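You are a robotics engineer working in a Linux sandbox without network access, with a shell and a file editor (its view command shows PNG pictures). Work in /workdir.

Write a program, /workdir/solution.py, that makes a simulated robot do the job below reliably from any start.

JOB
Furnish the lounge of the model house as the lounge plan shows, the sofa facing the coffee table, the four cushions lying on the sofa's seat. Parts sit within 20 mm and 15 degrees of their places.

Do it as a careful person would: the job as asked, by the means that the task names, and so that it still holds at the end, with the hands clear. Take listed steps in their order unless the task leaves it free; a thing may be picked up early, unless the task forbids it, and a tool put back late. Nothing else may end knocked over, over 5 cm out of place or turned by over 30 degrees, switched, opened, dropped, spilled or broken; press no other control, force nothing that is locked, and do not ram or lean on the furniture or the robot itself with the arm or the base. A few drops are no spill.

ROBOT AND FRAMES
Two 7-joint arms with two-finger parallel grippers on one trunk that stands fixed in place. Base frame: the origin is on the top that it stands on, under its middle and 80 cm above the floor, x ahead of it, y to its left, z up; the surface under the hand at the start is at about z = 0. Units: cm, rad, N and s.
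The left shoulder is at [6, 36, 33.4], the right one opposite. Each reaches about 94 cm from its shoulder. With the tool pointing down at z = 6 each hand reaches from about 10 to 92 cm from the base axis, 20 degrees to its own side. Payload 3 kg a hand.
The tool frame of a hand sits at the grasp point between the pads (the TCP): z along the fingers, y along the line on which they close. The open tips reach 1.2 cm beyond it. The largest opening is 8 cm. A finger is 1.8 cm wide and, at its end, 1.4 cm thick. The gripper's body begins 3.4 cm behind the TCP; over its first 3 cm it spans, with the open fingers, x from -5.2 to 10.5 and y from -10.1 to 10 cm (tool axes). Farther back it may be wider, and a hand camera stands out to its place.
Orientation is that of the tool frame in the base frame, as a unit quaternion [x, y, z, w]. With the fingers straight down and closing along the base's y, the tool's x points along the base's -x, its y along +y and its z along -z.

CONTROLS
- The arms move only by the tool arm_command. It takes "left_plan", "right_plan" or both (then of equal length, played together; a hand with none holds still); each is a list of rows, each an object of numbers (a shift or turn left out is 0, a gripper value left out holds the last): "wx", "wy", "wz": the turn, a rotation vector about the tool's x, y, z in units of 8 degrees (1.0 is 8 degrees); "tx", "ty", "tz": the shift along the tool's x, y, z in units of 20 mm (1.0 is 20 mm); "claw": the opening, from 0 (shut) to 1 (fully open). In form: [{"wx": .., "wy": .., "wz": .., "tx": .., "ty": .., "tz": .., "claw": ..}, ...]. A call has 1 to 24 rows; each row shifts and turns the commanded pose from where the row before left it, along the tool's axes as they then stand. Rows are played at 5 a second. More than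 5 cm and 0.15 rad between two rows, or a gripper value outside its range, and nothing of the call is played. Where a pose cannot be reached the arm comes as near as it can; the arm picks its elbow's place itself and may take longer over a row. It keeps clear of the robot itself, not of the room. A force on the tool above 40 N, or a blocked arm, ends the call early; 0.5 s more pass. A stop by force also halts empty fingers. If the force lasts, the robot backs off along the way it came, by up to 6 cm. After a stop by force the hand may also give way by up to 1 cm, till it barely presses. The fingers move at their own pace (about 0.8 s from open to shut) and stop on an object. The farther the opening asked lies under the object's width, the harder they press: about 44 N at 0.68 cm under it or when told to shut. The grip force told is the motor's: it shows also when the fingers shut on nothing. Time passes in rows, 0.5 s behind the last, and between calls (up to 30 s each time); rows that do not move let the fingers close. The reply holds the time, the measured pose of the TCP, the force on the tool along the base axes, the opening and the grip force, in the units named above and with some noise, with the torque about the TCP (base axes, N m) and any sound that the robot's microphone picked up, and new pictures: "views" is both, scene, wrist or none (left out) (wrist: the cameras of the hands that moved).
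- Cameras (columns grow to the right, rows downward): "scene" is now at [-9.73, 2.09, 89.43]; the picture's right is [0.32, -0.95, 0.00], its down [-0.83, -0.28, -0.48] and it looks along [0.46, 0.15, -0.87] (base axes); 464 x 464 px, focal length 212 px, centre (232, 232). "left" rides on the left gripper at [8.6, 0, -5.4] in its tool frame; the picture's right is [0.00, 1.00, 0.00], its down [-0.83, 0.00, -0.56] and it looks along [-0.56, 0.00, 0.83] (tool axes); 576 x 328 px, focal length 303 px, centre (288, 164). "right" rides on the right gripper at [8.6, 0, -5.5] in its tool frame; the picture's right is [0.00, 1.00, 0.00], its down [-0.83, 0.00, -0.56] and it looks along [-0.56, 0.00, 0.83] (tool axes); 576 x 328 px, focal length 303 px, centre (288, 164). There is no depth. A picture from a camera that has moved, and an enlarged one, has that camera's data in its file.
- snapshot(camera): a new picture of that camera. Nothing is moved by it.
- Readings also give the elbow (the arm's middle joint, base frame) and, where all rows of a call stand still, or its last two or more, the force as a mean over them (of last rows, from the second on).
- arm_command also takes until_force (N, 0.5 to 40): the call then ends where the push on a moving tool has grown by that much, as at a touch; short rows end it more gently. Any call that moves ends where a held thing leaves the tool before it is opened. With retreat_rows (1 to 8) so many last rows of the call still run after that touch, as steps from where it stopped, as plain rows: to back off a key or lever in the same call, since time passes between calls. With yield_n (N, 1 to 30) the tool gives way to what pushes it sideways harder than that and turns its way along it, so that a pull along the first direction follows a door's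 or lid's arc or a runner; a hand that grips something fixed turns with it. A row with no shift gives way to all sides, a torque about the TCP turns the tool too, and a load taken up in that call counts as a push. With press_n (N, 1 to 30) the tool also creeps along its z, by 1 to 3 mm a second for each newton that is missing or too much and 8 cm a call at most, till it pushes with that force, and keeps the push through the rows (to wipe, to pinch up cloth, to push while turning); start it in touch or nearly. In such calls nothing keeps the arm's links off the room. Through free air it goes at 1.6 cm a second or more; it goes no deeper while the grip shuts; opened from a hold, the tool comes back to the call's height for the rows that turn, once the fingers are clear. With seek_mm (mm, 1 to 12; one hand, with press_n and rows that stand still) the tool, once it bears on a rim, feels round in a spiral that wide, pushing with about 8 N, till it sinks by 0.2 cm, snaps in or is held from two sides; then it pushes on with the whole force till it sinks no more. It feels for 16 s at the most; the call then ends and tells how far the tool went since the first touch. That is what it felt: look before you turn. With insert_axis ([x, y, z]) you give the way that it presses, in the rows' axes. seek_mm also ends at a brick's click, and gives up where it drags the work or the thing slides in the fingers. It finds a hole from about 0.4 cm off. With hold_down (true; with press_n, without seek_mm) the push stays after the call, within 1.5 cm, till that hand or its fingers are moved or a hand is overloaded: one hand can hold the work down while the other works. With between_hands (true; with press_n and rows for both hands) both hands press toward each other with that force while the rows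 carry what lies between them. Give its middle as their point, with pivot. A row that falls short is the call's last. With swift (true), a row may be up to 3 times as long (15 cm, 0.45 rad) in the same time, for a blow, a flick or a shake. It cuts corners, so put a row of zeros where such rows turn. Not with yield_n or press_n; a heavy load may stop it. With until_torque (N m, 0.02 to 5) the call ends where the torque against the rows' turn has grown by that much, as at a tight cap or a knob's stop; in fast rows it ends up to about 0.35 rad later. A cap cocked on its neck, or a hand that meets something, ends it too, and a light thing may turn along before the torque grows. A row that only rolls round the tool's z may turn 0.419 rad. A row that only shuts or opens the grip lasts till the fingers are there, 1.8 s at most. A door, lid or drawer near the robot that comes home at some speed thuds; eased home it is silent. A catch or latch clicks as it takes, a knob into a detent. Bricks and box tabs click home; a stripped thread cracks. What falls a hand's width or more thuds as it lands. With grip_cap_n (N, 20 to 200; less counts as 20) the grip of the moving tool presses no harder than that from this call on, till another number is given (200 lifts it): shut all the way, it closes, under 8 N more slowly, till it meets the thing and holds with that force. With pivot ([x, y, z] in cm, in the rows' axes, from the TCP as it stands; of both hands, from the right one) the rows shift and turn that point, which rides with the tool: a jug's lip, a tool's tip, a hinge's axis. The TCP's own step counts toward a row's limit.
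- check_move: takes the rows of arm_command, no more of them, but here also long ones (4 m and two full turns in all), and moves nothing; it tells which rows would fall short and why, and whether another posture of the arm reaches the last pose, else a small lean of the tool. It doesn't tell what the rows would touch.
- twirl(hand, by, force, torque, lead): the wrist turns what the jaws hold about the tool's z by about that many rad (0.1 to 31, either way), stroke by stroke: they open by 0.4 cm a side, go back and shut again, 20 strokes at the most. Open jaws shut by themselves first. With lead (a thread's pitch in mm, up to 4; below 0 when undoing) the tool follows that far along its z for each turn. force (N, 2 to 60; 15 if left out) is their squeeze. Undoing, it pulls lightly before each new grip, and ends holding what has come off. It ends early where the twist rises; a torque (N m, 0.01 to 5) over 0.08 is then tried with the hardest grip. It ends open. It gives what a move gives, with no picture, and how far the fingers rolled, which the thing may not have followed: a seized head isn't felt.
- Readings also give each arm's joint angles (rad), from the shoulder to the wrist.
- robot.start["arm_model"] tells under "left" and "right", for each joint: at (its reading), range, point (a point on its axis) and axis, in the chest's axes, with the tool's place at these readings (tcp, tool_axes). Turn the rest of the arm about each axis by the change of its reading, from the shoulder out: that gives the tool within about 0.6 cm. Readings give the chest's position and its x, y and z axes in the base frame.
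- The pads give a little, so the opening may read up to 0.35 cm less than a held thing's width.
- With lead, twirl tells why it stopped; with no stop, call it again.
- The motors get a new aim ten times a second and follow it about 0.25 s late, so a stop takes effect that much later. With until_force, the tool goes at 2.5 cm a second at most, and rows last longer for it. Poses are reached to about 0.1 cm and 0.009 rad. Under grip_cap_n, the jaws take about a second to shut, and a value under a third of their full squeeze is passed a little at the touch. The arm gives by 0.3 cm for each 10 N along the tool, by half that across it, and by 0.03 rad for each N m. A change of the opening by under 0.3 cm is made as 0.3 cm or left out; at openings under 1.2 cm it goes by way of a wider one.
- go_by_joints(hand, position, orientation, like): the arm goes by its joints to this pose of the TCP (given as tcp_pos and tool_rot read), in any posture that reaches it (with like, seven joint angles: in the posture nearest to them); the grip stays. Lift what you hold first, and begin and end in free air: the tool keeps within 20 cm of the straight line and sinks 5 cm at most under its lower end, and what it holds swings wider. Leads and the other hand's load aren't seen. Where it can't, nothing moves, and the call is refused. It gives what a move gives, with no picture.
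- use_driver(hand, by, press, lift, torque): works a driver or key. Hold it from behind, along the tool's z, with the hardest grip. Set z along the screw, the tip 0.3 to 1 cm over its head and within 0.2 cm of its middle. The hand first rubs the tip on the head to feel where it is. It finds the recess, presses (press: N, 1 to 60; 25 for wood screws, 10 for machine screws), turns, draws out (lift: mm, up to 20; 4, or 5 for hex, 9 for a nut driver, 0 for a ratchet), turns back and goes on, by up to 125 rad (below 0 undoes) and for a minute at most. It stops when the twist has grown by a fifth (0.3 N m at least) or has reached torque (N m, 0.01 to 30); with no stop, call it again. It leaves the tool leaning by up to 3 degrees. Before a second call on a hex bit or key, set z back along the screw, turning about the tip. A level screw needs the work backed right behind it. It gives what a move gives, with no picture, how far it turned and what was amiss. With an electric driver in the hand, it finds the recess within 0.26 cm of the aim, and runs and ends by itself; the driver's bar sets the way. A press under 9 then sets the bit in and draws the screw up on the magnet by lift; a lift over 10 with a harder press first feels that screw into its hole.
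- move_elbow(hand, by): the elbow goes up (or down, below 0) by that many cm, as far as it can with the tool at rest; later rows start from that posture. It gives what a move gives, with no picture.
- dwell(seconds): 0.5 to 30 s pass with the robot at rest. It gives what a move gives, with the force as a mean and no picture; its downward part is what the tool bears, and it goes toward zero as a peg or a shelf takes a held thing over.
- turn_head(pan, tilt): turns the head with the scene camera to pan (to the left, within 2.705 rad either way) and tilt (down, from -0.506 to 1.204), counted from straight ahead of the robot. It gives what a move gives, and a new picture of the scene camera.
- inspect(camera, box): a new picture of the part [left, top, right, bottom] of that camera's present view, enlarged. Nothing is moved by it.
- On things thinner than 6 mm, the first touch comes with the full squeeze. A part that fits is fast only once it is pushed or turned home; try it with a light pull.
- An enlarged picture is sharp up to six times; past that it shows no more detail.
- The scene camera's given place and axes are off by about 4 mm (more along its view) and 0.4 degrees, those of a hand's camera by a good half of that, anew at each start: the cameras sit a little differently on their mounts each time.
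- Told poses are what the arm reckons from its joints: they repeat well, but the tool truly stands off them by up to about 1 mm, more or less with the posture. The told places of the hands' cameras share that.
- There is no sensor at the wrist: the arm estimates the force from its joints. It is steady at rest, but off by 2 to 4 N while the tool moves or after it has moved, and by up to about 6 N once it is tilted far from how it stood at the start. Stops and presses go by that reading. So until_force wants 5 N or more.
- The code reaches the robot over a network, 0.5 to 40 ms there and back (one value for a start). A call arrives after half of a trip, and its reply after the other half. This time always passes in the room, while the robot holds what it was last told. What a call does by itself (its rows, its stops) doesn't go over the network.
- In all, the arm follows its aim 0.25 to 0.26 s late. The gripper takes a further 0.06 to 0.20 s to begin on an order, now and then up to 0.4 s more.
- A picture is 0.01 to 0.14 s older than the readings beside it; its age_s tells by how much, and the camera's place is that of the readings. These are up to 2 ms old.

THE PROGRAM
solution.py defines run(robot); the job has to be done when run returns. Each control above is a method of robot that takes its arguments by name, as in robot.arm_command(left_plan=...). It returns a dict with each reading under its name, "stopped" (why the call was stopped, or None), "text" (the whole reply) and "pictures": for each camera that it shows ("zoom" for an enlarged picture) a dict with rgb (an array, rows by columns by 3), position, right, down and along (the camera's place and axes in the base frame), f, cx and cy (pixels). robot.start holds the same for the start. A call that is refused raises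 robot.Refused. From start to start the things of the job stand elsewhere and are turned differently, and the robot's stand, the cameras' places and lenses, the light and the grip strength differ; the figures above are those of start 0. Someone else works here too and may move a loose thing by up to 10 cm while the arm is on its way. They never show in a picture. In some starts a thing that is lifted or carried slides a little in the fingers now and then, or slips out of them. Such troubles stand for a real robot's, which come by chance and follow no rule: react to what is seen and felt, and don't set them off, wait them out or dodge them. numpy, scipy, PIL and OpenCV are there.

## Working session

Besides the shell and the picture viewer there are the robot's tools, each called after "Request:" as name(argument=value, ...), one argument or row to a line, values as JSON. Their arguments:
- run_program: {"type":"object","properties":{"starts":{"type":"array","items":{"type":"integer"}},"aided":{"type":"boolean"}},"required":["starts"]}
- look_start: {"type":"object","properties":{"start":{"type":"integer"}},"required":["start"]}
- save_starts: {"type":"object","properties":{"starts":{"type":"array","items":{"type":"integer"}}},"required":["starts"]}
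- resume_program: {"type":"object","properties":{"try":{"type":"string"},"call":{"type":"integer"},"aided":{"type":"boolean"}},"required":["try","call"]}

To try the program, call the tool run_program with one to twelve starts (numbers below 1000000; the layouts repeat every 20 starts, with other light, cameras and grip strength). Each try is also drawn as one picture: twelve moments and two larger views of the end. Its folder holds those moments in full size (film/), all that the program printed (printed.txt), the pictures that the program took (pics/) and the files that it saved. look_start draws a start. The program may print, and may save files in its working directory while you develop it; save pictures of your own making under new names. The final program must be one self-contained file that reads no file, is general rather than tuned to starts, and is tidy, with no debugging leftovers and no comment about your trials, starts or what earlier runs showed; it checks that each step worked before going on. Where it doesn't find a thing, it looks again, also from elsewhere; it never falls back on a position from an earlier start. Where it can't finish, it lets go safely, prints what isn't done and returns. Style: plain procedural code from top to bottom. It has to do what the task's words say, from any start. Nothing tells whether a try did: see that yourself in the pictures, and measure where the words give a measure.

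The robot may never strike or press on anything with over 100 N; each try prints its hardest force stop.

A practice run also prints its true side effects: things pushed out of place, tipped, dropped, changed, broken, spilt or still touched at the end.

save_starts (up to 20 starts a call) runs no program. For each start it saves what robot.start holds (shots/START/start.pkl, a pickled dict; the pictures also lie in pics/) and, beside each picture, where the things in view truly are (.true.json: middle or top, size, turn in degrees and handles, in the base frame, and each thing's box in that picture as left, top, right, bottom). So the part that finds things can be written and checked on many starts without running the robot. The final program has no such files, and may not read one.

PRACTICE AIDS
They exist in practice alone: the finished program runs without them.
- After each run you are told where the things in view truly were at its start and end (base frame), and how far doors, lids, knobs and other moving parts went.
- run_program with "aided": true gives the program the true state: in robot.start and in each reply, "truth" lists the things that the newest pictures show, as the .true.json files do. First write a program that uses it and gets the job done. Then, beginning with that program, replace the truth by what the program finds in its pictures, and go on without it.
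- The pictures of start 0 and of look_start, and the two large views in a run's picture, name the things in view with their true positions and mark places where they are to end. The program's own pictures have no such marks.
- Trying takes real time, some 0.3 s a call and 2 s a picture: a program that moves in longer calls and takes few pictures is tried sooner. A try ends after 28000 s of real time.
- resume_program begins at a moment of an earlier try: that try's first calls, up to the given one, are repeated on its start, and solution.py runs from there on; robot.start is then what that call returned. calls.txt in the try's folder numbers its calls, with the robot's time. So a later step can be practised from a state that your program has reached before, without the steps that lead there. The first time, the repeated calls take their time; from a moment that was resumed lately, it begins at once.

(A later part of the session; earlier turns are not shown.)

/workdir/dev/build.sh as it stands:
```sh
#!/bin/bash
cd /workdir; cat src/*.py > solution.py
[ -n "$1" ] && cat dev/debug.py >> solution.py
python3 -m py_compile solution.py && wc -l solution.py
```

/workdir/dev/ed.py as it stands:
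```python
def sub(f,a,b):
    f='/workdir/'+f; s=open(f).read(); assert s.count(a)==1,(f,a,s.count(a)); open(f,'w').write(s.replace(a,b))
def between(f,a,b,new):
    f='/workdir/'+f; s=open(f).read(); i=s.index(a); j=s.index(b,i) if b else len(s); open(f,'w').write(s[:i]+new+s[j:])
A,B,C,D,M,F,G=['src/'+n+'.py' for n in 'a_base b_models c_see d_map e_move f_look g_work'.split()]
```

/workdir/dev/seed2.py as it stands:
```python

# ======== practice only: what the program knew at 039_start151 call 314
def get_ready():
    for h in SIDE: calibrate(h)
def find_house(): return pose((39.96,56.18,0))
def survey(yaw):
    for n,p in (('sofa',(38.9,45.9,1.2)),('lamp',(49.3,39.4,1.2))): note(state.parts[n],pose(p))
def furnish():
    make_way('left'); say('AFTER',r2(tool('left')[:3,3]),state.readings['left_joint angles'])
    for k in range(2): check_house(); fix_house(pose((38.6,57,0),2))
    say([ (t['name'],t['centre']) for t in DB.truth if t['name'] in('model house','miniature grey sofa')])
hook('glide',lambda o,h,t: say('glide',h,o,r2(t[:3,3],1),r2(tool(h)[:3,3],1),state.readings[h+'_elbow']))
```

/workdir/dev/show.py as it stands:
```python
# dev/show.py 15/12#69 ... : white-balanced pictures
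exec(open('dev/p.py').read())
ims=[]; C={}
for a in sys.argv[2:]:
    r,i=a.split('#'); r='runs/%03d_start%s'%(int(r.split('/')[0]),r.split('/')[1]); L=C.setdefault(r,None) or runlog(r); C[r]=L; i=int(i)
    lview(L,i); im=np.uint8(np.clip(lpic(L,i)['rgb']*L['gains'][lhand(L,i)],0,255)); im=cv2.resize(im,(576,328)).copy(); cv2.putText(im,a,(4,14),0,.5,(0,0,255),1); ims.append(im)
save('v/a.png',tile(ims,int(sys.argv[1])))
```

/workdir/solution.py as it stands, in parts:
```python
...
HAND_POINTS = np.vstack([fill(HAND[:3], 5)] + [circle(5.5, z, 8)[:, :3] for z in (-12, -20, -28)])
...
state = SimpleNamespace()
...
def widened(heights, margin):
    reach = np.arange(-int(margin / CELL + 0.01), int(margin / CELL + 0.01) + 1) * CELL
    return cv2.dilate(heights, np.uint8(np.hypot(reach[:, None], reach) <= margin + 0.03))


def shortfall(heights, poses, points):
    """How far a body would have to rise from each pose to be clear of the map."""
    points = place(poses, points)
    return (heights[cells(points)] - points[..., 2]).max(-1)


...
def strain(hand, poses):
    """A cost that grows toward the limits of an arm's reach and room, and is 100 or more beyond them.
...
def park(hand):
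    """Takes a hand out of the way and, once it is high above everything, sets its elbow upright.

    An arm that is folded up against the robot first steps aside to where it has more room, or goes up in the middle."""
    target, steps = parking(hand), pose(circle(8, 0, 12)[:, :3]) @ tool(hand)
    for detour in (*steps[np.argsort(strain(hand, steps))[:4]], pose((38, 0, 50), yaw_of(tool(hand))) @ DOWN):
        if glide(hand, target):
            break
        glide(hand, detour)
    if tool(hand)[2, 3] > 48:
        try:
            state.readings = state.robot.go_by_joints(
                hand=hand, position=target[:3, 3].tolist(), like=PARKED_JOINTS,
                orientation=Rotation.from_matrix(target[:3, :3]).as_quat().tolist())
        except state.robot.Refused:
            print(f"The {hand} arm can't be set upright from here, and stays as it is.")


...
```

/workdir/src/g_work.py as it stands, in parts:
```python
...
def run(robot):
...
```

```bash
cd /workdir && python3 - <<'E'
exec(open('dev/ed.py').read())
sub(M,'''    for detour in (*steps[np.argsort(strain(hand, steps))[:4]], pose''','''    costs = strain(hand, steps) + np.maximum(shortfall(widened(state.fixed, 3), steps, HAND_POINTS), 0)
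    for detour in (*steps[np.argsort(costs)[:4]], pose''')
E
dev/build.sh debug; cat dev/seed2.py >> solution.py
```

```text
1296 solution.py
```

Request:
resume_program(
  try="039_start151",
  call=314,
  aided=true,
)

```text
start 151: the program ran to its end; ended at 582 s after 35 calls; force stops 0; side effects: none; picture: runs/041_start151/film.png
truly, at the start (base frame, cm): miniature grey sofa middle [25.0, 58.0, 3.2], turned 0.0 degrees; miniature console table middle [29.5, 15.3, 1.9], turned -105.0 degrees; miniature floor lamp middle [34.5, -5.3, 4.2], turned -74.0 degrees; miniature coffee table middle [35.0, 5.5, 1.1], turned -80.0 degrees; miniature box tree middle [54.7, 46.3, 12.8], turned -90.0 degrees; model house middle [40.0, 56.0, 20.6], turned -90.0 degrees; keep box lid middle [60.6, -5.0, 5.9], turned to -0.0 degrees (shut 0.0, open 105.0); miniature rug middle [57.4, 11.2, 0.1], its own corners [[50.4, 16.6, 0.1], [50.3, 6.8, 0.1], [64.2, 6.0, 0.1], [64.3, 15.8, 0.1]], 100% lying open; miniature log middle [53.9, 47.8, 4.7], turned -90.0 degrees; miniature log middle [53.7, 47.0, 4.4], turned -90.0 degrees; miniature log middle [54.0, 48.5, 4.4], turned -90.0 degrees; miniature log middle [53.7, 48.4, 3.5], turned -90.0 degrees; miniature log middle [54.0, 46.5, 3.4], turned -90.0 degrees; miniature armchair middle [42.5, 13.5, 1.8], turned 5.0 degrees; miniature log middle [53.9, 49.0, 3.4], turned -90.0 degrees; miniature armchair middle [43.0, 5.5, 1.8], turned -10.0 degrees
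truly, at the end (base frame, cm): miniature grey sofa middle [38.9, 45.9, 3.2], turned -90.0 degrees; miniature cushion middle [44.5, 47.3, 3.7], turned 0.0 degrees; miniature cushion middle [40.8, 47.3, 3.7], turned 91.0 degrees; miniature cushion middle [36.8, 47.2, 3.7], turned 91.0 degrees; miniature cushion middle [20.0, 5.6, 0.4], turned -4.0 degrees; miniature console table middle [29.5, 15.3, 1.9], turned -105.0 degrees; miniature potted palm middle [25.8, 9.4, 1.1], turned -21.0 degrees; miniature floor lamp middle [49.3, 39.4, 5.4], turned -94.0 degrees; miniature coffee table middle [35.0, 5.5, 1.1], turned -80.0 degrees
truly, parts that move: keep box lid turns from 0 (shut) to 105 (open) degrees: -0 at the start, -0 to -0 on the way, -0 at the end
Not done: lamp, sofa, back blue cushion, back grey cushion, front grey cushion, front blue cushion, coffee table, console, palm
```

```bash
cd /workdir && cut -c1-200 runs/041_start151/log.txt | head -14; grep -a "^\[29[0-9]\|^\[30[0-9]\|plan front grey\|^\[4[6-9]\|^\[50[01]" runs/039_start143/log.txt | cut -c1-200 | head -24
```

```text
[  1] calib left [-0.14, 0.01, -0.08] True
[  2] calib right [-0.01, -0.19, -0.26] True
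[  2] house [39.96, 56.18, 0.0] -0.0
[  3]    CHECK left_plan 16 rows (row 1: the arm would meet the robot's body; short by 1.6 cm and 0.0 rad; another posture of the arm reaches t
[  3] glide left False [32.0, 62.0, 60.0] [36.8, 47.3, 9.9] [-3.4, 62.98, 49.21]
[  5] glide left True [43.7, 43.3, 9.9] [43.7, 43.3, 11.6] [5.19, 64.61, 49.1]
[  8] glide left True [32.0, 62.0, 60.0] [31.9, 62.2, 59.8] [-7.09, 55.29, 56.31]
[  9]    BYJOINTS left [31.89, 62.24, 59.85] [-2.396, 0.979, 2.442, 1.812, -0.651, 2.072, 0.473]
[  9] AFTER [32.01, 62.04, 59.97] [-0.354, -0.531, -0.279, 1.871, -0.141, 1.787, -0.105]
[ 11] glide left True [32.9, 32.1, 24.9] [33.0, 32.1, 24.7] [3.0, 34.8, 65.9]
[ 19]  scan [29.0, 32.2, 1.2] 1 0 views [2, 3, 4, 5]
[ 19] HOUSE CHECK 0.77 [40.04, 56.14, 0.0] 0.13 was [39.96, 56.18, 0.0] -0.0
[ 19] house [38.6, 57.0, 0.0] 2.0
[ 21] glide left True [32.4, 32.6, 24.9] [32.5, 32.6, 24.8] [2.31, 34.89, 65.78]
[247]  plan front grey cushion direct/via [13.0, 6.9, 11.9] right pick [20.4, 16.8, 1.2] yaw 85 lean 0 drop [44.1, -2.9, 1.2] yaw 45 lean 0
[281]  plan front grey cushion direct/via [3.9, 6.9, 11.9] left pick [44.1, -3.1, 1.2] yaw -45 lean 0 drop [42.0, 47.4, 4.5] yaw -1 lean 0
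[290]   pick ok w 1.93
[292]    STOP arm_command stopped in row 18 (left hand): the held thing left the tool; the commanded pose is now the measured one w [0.0, 7.97]
[292]   carry False w 0.0 at [42.9, 20.1, 6.6]
[297] MOVED front grey cushion False t=530 clock 493
[307]  scan [42.9, 20.2, 5.0] 2.0 0 views [65, 66, 67, 68]
[307]    search cushion 0.83 at [42.0, 17.7, 0.0] (no truth) tint 0.03; 0.66 at [41.9, 17.9, 1.0] (no truth) tint -0.00; 0.66 at [41.1, 17.8, 1.0] (no truth) tint 0.03; 0.48; 0.48
[307]  plan front grey cushion direct/via [33.1, 35.6, 18.8] NONE
[461]  scan [42.0, 17.7, 0.6] 2.0 0 views [97, 98, 99, 100]
[461]    search cushion 0.88 at [42.0, 17.7, 0.0] (no truth) tint 0.03; 0.54 at [42.0, 17.3, 1.0] (no truth) tint -0.20; 0.54 at [41.7, 16.6, 1.0] (no truth) tint 0.02; 0.52; 0.47
[461]  plan front grey cushion direct/via [25.3, 28.3, 20.3] NONE
[471]  scan [44.9, 46.1, 3.0] 1.4 90 views [101, 102, 103, 104]
[471]    search floor lamp 0.77 at [54.1, 39.4, 1.2] (no truth); 0.34
[471]    search grey sofa 0.83 at [43.9, 45.8, 1.2] (no truth); 0.58
[471]    search cushion 0.70 at [49.6, 47.3, 3.3] (no truth) tint 0.21; 0.46; 0.44; 0.43; 0.43; 0.42
[471]    search cushion 0.73 at [45.9, 47.4, 3.3] (no truth) tint 0.05; 0.45; 0.45; 0.45; 0.42; 0.41
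[471]    search cushion 0.66 at [38.2, 47.4, 3.3] (no truth) tint 0.22; 0.43; 0.43; 0.42; 0.41; 0.40
[471]    search coffee table 0.76 at [43.9, 54.2, 1.2] (no truth); 0.45
[471]    search console table 0.74 at [43.7, 39.7, 1.2] (no truth); 0.39
[471]    search potted palm 0.81 at [47.2, 39.6, 4.9] (no truth); 0.51
[481]  scan [42.0, 17.7, 0.6] 2.0 0 views [105, 106, 107, 108]
[481]    search cushion 0.86 at [42.0, 17.7, 0.0] (no truth) tint 0.03; 0.53 at [41.7, 16.6, 1.0] (no truth) tint 0.02; 0.52 at [41.4, 16.6, 1.0] (no truth) tint 0.02; 0.50; 0.46
[482]  plan front grey cushion direct/via [25.3, 28.3, 19.3] left ASKEW pick [42.0, 17.7, 1.2] yaw -90 lean 0 drop [38.0, 12.0, 1.2] yaw -118 lean 0
```

```bash
cd /workdir && dev/build.sh debug && grep -a "glance front grey" runs/039_start143/log.txt | cut -c1-90; python3 - <<'E'
import re,subprocess
L=open('/workdir/runs/039_start143/log.txt',errors='ignore').read()
g=re.findall(r'glance front grey cushion #(\d+)',L)
subprocess.run(['python3','dev/show.py','3']+['39/143#%s'%i for i in g[:3]+g[-3:]])
E
```

```text
1296 solution.py
[251]   glance front grey cushion #58 0.92 err 0.10,0.05,-0.00 yaw 0 lean 0/0 
[266]   glance front grey cushion #59 0.91 err 0.16,-0.01,-0.00 yaw 0 lean 0/0 
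[285]   glance front grey cushion #64 0.89 err 0.07,-0.03,-0.00 yaw -0 lean 0/0 
[485]   glance front grey cushion #109 0.90 at [42.1, 17.5, 0.0] (no truth) 
[501]   glance front grey cushion #110 0.88 at [37.6, 11.3, 0.0] (no truth) 
[515]   glance front grey cushion #115 0.87 at [37.7, 11.4, 0.0] (no truth) 
[532]   glance front grey cushion #116 0.79 err 0.04,-0.02,-0.00 yaw 0 lean 0/180 
```

View /workdir/v/a.png

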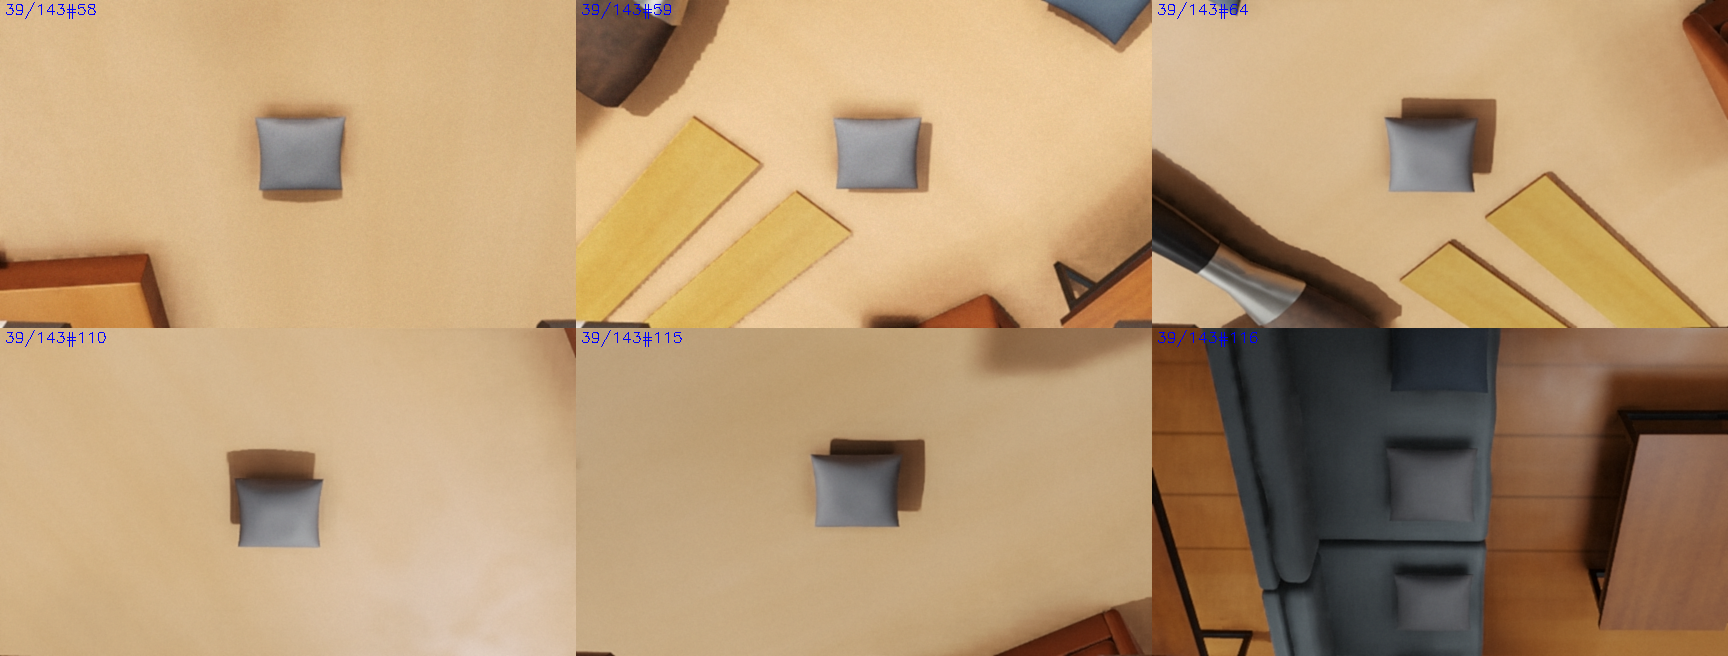

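```bash
cd /workdir && cp -r src dev/src_v11
tail -3 solution.py | cut -c1-80
```

```text
    finally:
        pickle.dump(dict(views=LOG,events=EV,house=getattr(state,'house',None)),
        import resource; say('END t=%.0f cpu=%.0f rss=%d'%(time.time()-DB.t0,tim
```

Request:
run_program(
  starts=[140,161,157,159,150,171],
  aided=true,
)

```text
start 140: the program ran to its end; ended at 1059 s after 653 calls; force stops 0; side effects: none; picture: runs/042_start140/film.png
truly, at the start (base frame, cm): miniature grey sofa middle [30.0, 48.0, 3.2], turned 0.0 degrees; miniature cushion middle [50.0, -13.0, 0.5], turned 49.0 degrees; miniature console table middle [37.3, 5.3, 1.9], turned -90.0 degrees; miniature coffee table middle [39.2, -7.4, 1.1], turned 11.0 degrees; miniature box tree middle [59.7, 36.3, 12.8], turned -90.0 degrees; miniature log middle [58.9, 37.8, 4.7], turned -90.0 degrees; model house middle [45.0, 46.0, 20.6], turned -90.0 degrees; miniature log middle [58.7, 37.0, 4.4], turned -90.0 degrees; miniature log middle [59.0, 38.5, 4.4], turned -90.0 degrees; keep box lid middle [65.6, -15.0, 5.9], turned to -0.0 degrees (shut 0.0, open 105.0); miniature armchair middle [48.0, -4.5, 1.8], turned -10.0 degrees; miniature log middle [58.7, 38.4, 3.5], turned -90.0 degrees; miniature log middle [59.0, 36.5, 3.4], turned -90.0 degrees; miniature log middle [58.9, 39.0, 3.4], turned -90.0 degrees; miniature armchair middle [47.5, 3.5, 1.8], turned 5.0 degrees; floor veneer strip middle [52.3, -11.7, 0.1], turned 4.0 degrees
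truly, at the end (base frame, cm): miniature grey sofa middle [43.7, 35.6, 3.2], turned -89.0 degrees; miniature cushion middle [49.2, 37.1, 3.7], turned 1.0 degrees; miniature cushion middle [41.7, 36.8, 3.7], turned -179.0 degrees; miniature cushion middle [45.9, 37.1, 3.7], turned -179.0 degrees; miniature cushion middle [37.8, 36.8, 3.7], turned -179.0 degrees; miniature console table middle [44.0, 29.5, 3.1], turned -89.0 degrees; miniature potted palm middle [47.3, 29.6, 6.0], turned -87.0 degrees; miniature floor lamp middle [54.2, 29.2, 5.4], turned -93.0 degrees; miniature coffee table middle [43.8, 44.3, 2.3], turned -90.0 degrees
truly, parts that move: keep box lid turns from 0 (shut) to 105 (open) degrees: -0 at the start, -0 to -0 on the way, -0 at the end; curing box door turns from 0 (shut) to 115 (open) degrees: 0 at the start, 0 to 0 on the way, 0 at the end; miniature lamp switch slides from 0 (shut) to 4 (open) mm: 0 at the start, 0 to 0 on the way, 0 at the end
The lounge is furnished as the plan shows.

start 161: the program ran to its end; ended at 1017 s after 608 calls; force stops 0; side effects: none; picture: runs/042_start161/film.png
truly, at the start (base frame, cm): miniature grey sofa middle [30.0, 28.0, 3.2], turned 0.0 degrees; miniature cushion middle [42.5, -31.7, 0.4], turned -59.0 degrees; miniature console table middle [35.3, -15.0, 1.9], turned -88.0 degrees; miniature potted palm middle [47.0, -30.7, 1.1], turned 5.0 degrees; miniature floor lamp middle [41.4, -27.3, 4.2], turned -176.0 degrees; miniature coffee table middle [38.8, -21.9, 1.1], turned -77.0 degrees; model house middle [45.0, 26.0, 20.6], turned -90.0 degrees; keep box lid middle [65.5, -35.0, 5.9], turned to -0.0 degrees (shut 0.0, open 105.0); miniature armchair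 middle [48.0, -24.5, 1.8], turned -10.0 degrees; resin armchair print middle [48.5, -46.1, 2.2], turned 0.0 degrees; floor veneer strip middle [52.0, -32.5, 0.1], turned 0.0 degrees; floor veneer strip middle [52.0, -35.7, 0.1], turned 2.0 degrees; soft dusting brush middle [37.5, -39.6, 0.5], turned -1.0 degrees; miniature armchair middle [47.5, -16.5, 1.8], turned 5.0 degrees; steel drip tray middle [48.5, -49.6, 0.6], turned -90.0 degrees; wooden keep box middle [66.0, -35.0, 2.8], turned -90.0 degrees
truly, at the end (base frame, cm): miniature grey sofa middle [43.9, 15.8, 3.2], turned -90.0 degrees; miniature cushion middle [49.5, 17.2, 3.7], turned -180.0 degrees; miniature cushion middle [45.8, 17.2, 3.7], turned 1.0 degrees; miniature cushion middle [41.8, 17.3, 3.7], turned 1.0 degrees; miniature cushion middle [37.9, 17.0, 3.7], turned -179.0 degrees; miniature console table middle [44.0, 9.4, 3.1], turned -90.0 degrees; miniature potted palm middle [47.5, 9.6, 6.0], turned -87.0 degrees; miniature floor lamp middle [54.6, 9.1, 5.4], turned -82.0 degrees; miniature coffee table middle [44.0, 24.1, 2.3], turned -90.0 degrees
truly, parts that move: keep box lid turns from 0 (shut) to 105 (open) degrees: -0 at the start, -0 to -0 on the way, -0 at the end; engraver hood turns from 0 (shut) to 135 (open) degrees: -0 at the start, -0 to -0 on the way, -0 at the end; right work clamp turns from 0 (shut) to 90 (open) degrees: 90 at the start, 90 to 90 on the way, 90 at the end; curing box door turns from 0 (shut) to 115 (open) degrees: 0 at the start, 0 to 0 on the way, 0 at the end; miniature lamp switch slides from 0 (shut) to 4 (open) mm: 0 at the start, 0 to 0 on the way, 0 at the end
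The lounge is furnished as the plan shows.

start 157: the program ran to its end; ended at 729 s after 449 calls; force stops 0; side effects: none; picture: runs/042_start157/film.png
truly, at the start (base frame, cm): miniature grey sofa middle [30.0, 28.0, 3.2], turned 0.0 degrees; miniature console table middle [36.8, -13.5, 1.9], turned -90.0 degrees; miniature floor lamp middle [37.1, -35.1, 4.2], turned 18.0 degrees; miniature coffee table middle [49.5, -32.6, 1.1], turned 179.0 degrees; miniature box tree middle [59.7, 16.3, 12.8], turned -90.0 degrees; model house middle [45.0, 26.0, 20.6], turned -90.0 degrees; keep box lid middle [65.6, -35.0, 5.9], turned to -0.0 degrees (shut 0.0, open 105.0); miniature log middle [58.9, 17.8, 4.7], turned -90.0 degrees; miniature log middle [58.7, 17.0, 4.4], turned -90.0 degrees; miniature log middle [59.0, 18.5, 4.4], turned -90.0 degrees; resin armchair print middle [48.5, -46.1, 2.2], turned 0.0 degrees; floor veneer strip middle [52.0, -35.7, 0.1], turned 2.0 degrees; miniature armchair middle [48.0, -24.5, 1.8], turned -10.0 degrees; floor veneer strip middle [52.0, -32.5, 0.1], turned 0.0 degrees; miniature log middle [59.0, 16.5, 3.4], turned -90.0 degrees; miniature log middle [58.9, 19.0, 3.4], turned -90.0 degrees
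truly, at the end (base frame, cm): miniature grey sofa middle [44.1, 15.8, 3.2], turned -90.0 degrees; miniature cushion middle [38.1, 17.0, 3.7], turned 0.0 degrees; miniature cushion middle [45.9, 17.1, 3.7], turned 180.0 degrees; miniature cushion middle [41.9, 17.5, 3.7], turned 180.0 degrees; miniature cushion middle [49.7, 17.0, 3.7], turned -180.0 degrees; miniature console table middle [44.0, 9.6, 3.1], turned -90.0 degrees; miniature potted palm middle [47.5, 9.7, 6.0], turned -90.0 degrees; miniature floor lamp middle [54.2, 9.3, 5.4], turned -92.0 degrees; miniature coffee table middle [43.8, 24.3, 2.3], turned -90.0 degrees
truly, parts that move: keep box lid turns from 0 (shut) to 105 (open) degrees: -0 at the start, -0 to -0 on the way, -0 at the end; curing box door turns from 0 (shut) to 115 (open) degrees: 0 at the start, 0 to 0 on the way, 0 at the end; engraver hood turns from 0 (shut) to 135 (open) degrees: -0 at the start, -0 to -0 on the way, -0 at the end; right work clamp turns from 0 (shut) to 90 (open) degrees: 90 at the start, 90 to 90 on the way, 90 at the end; miniature lamp switch slides from 0 (shut) to 4 (open) mm: 0 at the start, 0 to 0 on the way, 0 at the end
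The lounge is furnished as the plan shows.

start 159: the program ran to its end; ended at 743 s after 456 calls; force stops 0; side effects: none; picture: runs/042_start159/film.png
truly, at the start (base frame, cm): miniature grey sofa middle [30.0, 63.0, 3.2], turned 0.0 degrees; miniature console table middle [32.6, 18.2, 1.9], turned -109.0 degrees; miniature floor lamp middle [32.2, 0.7, 4.2], turned -175.0 degrees; miniature coffee table middle [40.8, 8.0, 1.1], turned 12.0 degrees; keep box lid middle [65.6, 0.0, 5.9], turned to -0.0 degrees (shut 0.0, open 105.0); miniature box tree middle [59.7, 51.3, 12.8], turned -90.0 degrees; model house middle [45.0, 61.0, 20.6], turned -90.0 degrees; miniature armchair middle [48.0, 10.5, 1.8], turned -10.0 degrees; floor veneer strip middle [52.0, 2.5, 0.1], turned 0.0 degrees; wooden keep box middle [66.0, 0.0, 2.8], turned -90.0 degrees; floor veneer strip middle [52.0, -0.7, 0.1], turned 2.0 degrees; miniature armchair middle [47.5, 18.5, 1.8], turned 5.0 degrees; miniature rug middle [62.4, 16.2, 0.1], its own corners [[55.4, 21.7, 0.1], [55.3, 11.8, 0.1], [69.2, 11.0, 0.1], [69.3, 20.8, 0.1]], 100% lying open; miniature dining chair middle [39.0, 75.8, 3.5], turned -90.0 degrees; miniature dining chair middle [42.4, 76.0, 3.5], turned -90.0 degrees; miniature log middle [58.9, 52.8, 4.7], turned -90.0 degrees
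truly, at the end (base frame, cm): miniature grey sofa middle [44.0, 50.9, 3.2], turned -90.0 degrees; miniature cushion middle [38.0, 52.5, 3.7], turned -90.0 degrees; miniature cushion middle [45.8, 52.3, 3.7], turned 90.0 degrees; miniature cushion middle [42.0, 52.4, 3.7], turned -89.0 degrees; miniature cushion middle [49.6, 52.4, 3.7], turned 90.0 degrees; miniature console table middle [43.9, 44.8, 3.1], turned -90.0 degrees; miniature potted palm middle [47.3, 44.9, 6.0], turned -89.0 degrees; miniature floor lamp middle [54.4, 44.3, 5.4], turned -93.0 degrees; miniature coffee table middle [44.2, 59.4, 2.3], turned 90.0 degrees
truly, parts that move: keep box lid turns from 0 (shut) to 105 (open) degrees: -0 at the start, -0 to -0 on the way, -0 at the end; miniature lamp switch slides from 0 (shut) to 4 (open) mm: 0 at the start, 0 to 0 on the way, 0 at the end; curing box door turns from 0 (shut) to 115 (open) degrees: 0 at the start, 0 to 0 on the way, 0 at the end
The lounge is furnished as the plan shows.

start 150: the program ran to its end; ended at 815 s after 501 calls; force stops 0; side effects: none; picture: runs/042_start150/film.png
truly, at the start (base frame, cm): miniature grey sofa middle [30.0, 48.0, 3.2], turned 0.0 degrees; miniature cushion middle [19.4, -0.5, 0.4], turned -55.0 degrees; miniature console table middle [36.4, 6.0, 1.9], turned -98.0 degrees; miniature floor lamp middle [33.6, -3.6, 4.2], turned -12.0 degrees; miniature coffee table middle [39.1, -2.2, 1.1], turned 8.0 degrees; miniature box tree middle [59.7, 36.3, 12.8], turned -90.0 degrees; keep box lid middle [65.6, -15.0, 5.9], turned to -0.0 degrees (shut 0.0, open 105.0); model house middle [45.0, 46.0, 20.6], turned -90.0 degrees; wooden keep box middle [66.0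, -15.0, 2.8], turned -90.0 degrees; miniature log middle [58.9, 37.8, 4.7], turned -90.0 degrees; miniature log middle [58.7, 37.0, 4.4], turned -90.0 degrees; miniature log middle [59.0, 38.5, 4.4], turned -90.0 degrees; miniature log middle [58.9, 39.0, 3.4], turned -90.0 degrees; miniature log middle [59.0, 36.5, 3.4], turned -90.0 degrees; sanding block middle [66.0, -28.5, 1.5], turned 0.0 degrees; floor veneer strip middle [52.0, -12.5, 0.1], turned 0.0 degrees
truly, at the end (base frame, cm): miniature grey sofa middle [44.1, 35.8, 3.2], turned -89.0 degrees; miniature cushion middle [49.7, 37.2, 3.7], turned -179.0 degrees; miniature cushion middle [45.9, 37.2, 3.7], turned 90.0 degrees; miniature cushion middle [41.9, 37.1, 3.7], turned 1.0 degrees; miniature cushion middle [38.2, 37.1, 3.7], turned 0.0 degrees; miniature console table middle [44.0, 29.5, 3.1], turned -89.0 degrees; miniature potted palm middle [47.6, 29.6, 6.0], turned -94.0 degrees; miniature floor lamp middle [54.2, 29.1, 5.4], turned -100.0 degrees; miniature coffee table middle [44.1, 44.2, 2.3], turned 91.0 degrees
truly, parts that move: keep box lid turns from 0 (shut) to 105 (open) degrees: -0 at the start, -0 to -0 on the way, -0 at the end; curing box door turns from 0 (shut) to 115 (open) degrees: 0 at the start, 0 to 0 on the way, 0 at the end; miniature lamp switch slides from 0 (shut) to 4 (open) mm: 0 at the start, 0 to 0 on the way, -0 at the end
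The lounge is furnished as the plan shows.

start 171: the program ran to its end; ended at 987 s after 681 calls; force stops 0; side effects: none; picture: runs/042_start171/film.png
truly, at the start (base frame, cm): miniature grey sofa middle [25.0, 58.0, 3.2], turned 0.0 degrees; miniature console table middle [29.5, 15.4, 1.9], turned -105.0 degrees; miniature floor lamp middle [34.5, -5.3, 4.2], turned -73.0 degrees; miniature coffee table middle [35.0, 5.5, 1.1], turned -80.0 degrees; miniature box tree middle [54.7, 46.3, 12.8], turned -90.0 degrees; model house middle [40.0, 56.0, 20.6], turned -90.0 degrees; miniature log middle [53.9, 47.8, 4.7], turned -90.0 degrees; miniature log middle [53.7, 47.0, 4.4], turned -90.0 degrees; miniature log middle [54.0, 48.5, 4.4], turned -90.0 degrees; miniature log middle [53.7, 48.4, 3.5], turned -90.0 degrees; miniature log middle [53.7, 47.7, 3.4], turned -90.0 degrees; miniature log middle [53.9, 49.0, 3.4], turned -90.0 degrees; miniature log middle [54.0, 46.5, 3.4], turned -90.0 degrees; miniature dining chair middle [34.0, 70.8, 3.5], turned -90.0 degrees; miniature dining chair middle [37.4, 71.0, 3.5], turned -90.0 degrees; miniature dining chair middle [40.9, 70.9, 3.5], turned -90.0 degrees
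truly, at the end (base frame, cm): miniature grey sofa middle [39.1, 45.9, 3.2], turned -90.0 degrees; miniature cushion middle [44.8, 47.0, 3.7], turned 0.0 degrees; miniature cushion middle [40.9, 47.1, 3.7], turned -179.0 degrees; miniature cushion middle [36.9, 47.1, 3.7], turned 89.0 degrees; miniature cushion middle [33.2, 47.2, 3.7], turned 1.0 degrees; miniature console table middle [39.0, 39.6, 3.1], turned -89.0 degrees; miniature potted palm middle [42.4, 39.7, 6.0], turned -90.0 degrees; miniature floor lamp middle [49.3, 39.2, 5.4], turned -93.0 degrees; miniature coffee table middle [39.1, 54.3, 2.3], turned -90.0 degrees
truly, parts that move: keep box lid turns from 0 (shut) to 105 (open) degrees: -0 at the start, -0 to -0 on the way, -0 at the end; curing box door turns from 0 (shut) to 115 (open) degrees: 0 at the start, 0 to 0 on the way, 0 at the end; miniature lamp switch slides from 0 (shut) to 4 (open) mm: 0 at the start, 0 to 0 on the way, 0 at the end
The lounge is furnished as the plan shows.
```

```bash
cd /workdir && ls && wc -l src/*.py && cat dev/short.sh dev/build.sh
```

```text
__pycache__
dev
pics
runs
shots
show_true.py
solution.py
src
start0
v
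   94 src/a_base.py
  183 src/b_models.py
  170 src/c_see.py
   69 src/d_map.py
  175 src/e_move.py
  194 src/f_look.py
  338 src/g_work.py
 1223 total
#!/bin/bash
# only what went wrong in a run
grep -a "STOP\|FAILED\|REJECTED\|NONE\|SOUND\|FELL\|BYJOINTS\|CHECK\|MOVED.*False\|carry False\|END" $1/log.txt | grep -v "as much as was asked" | sed 's/ the commanded pose.*//; s/arm_command stopped in //' | cut -c1-${W:-150} | head -${N:-25}
#!/bin/bash
cd /workdir; cat src/*.py > solution.py
[ -n "$1" ] && cat dev/debug.py >> solution.py
python3 -m py_compile solution.py && wc -l solution.py
```

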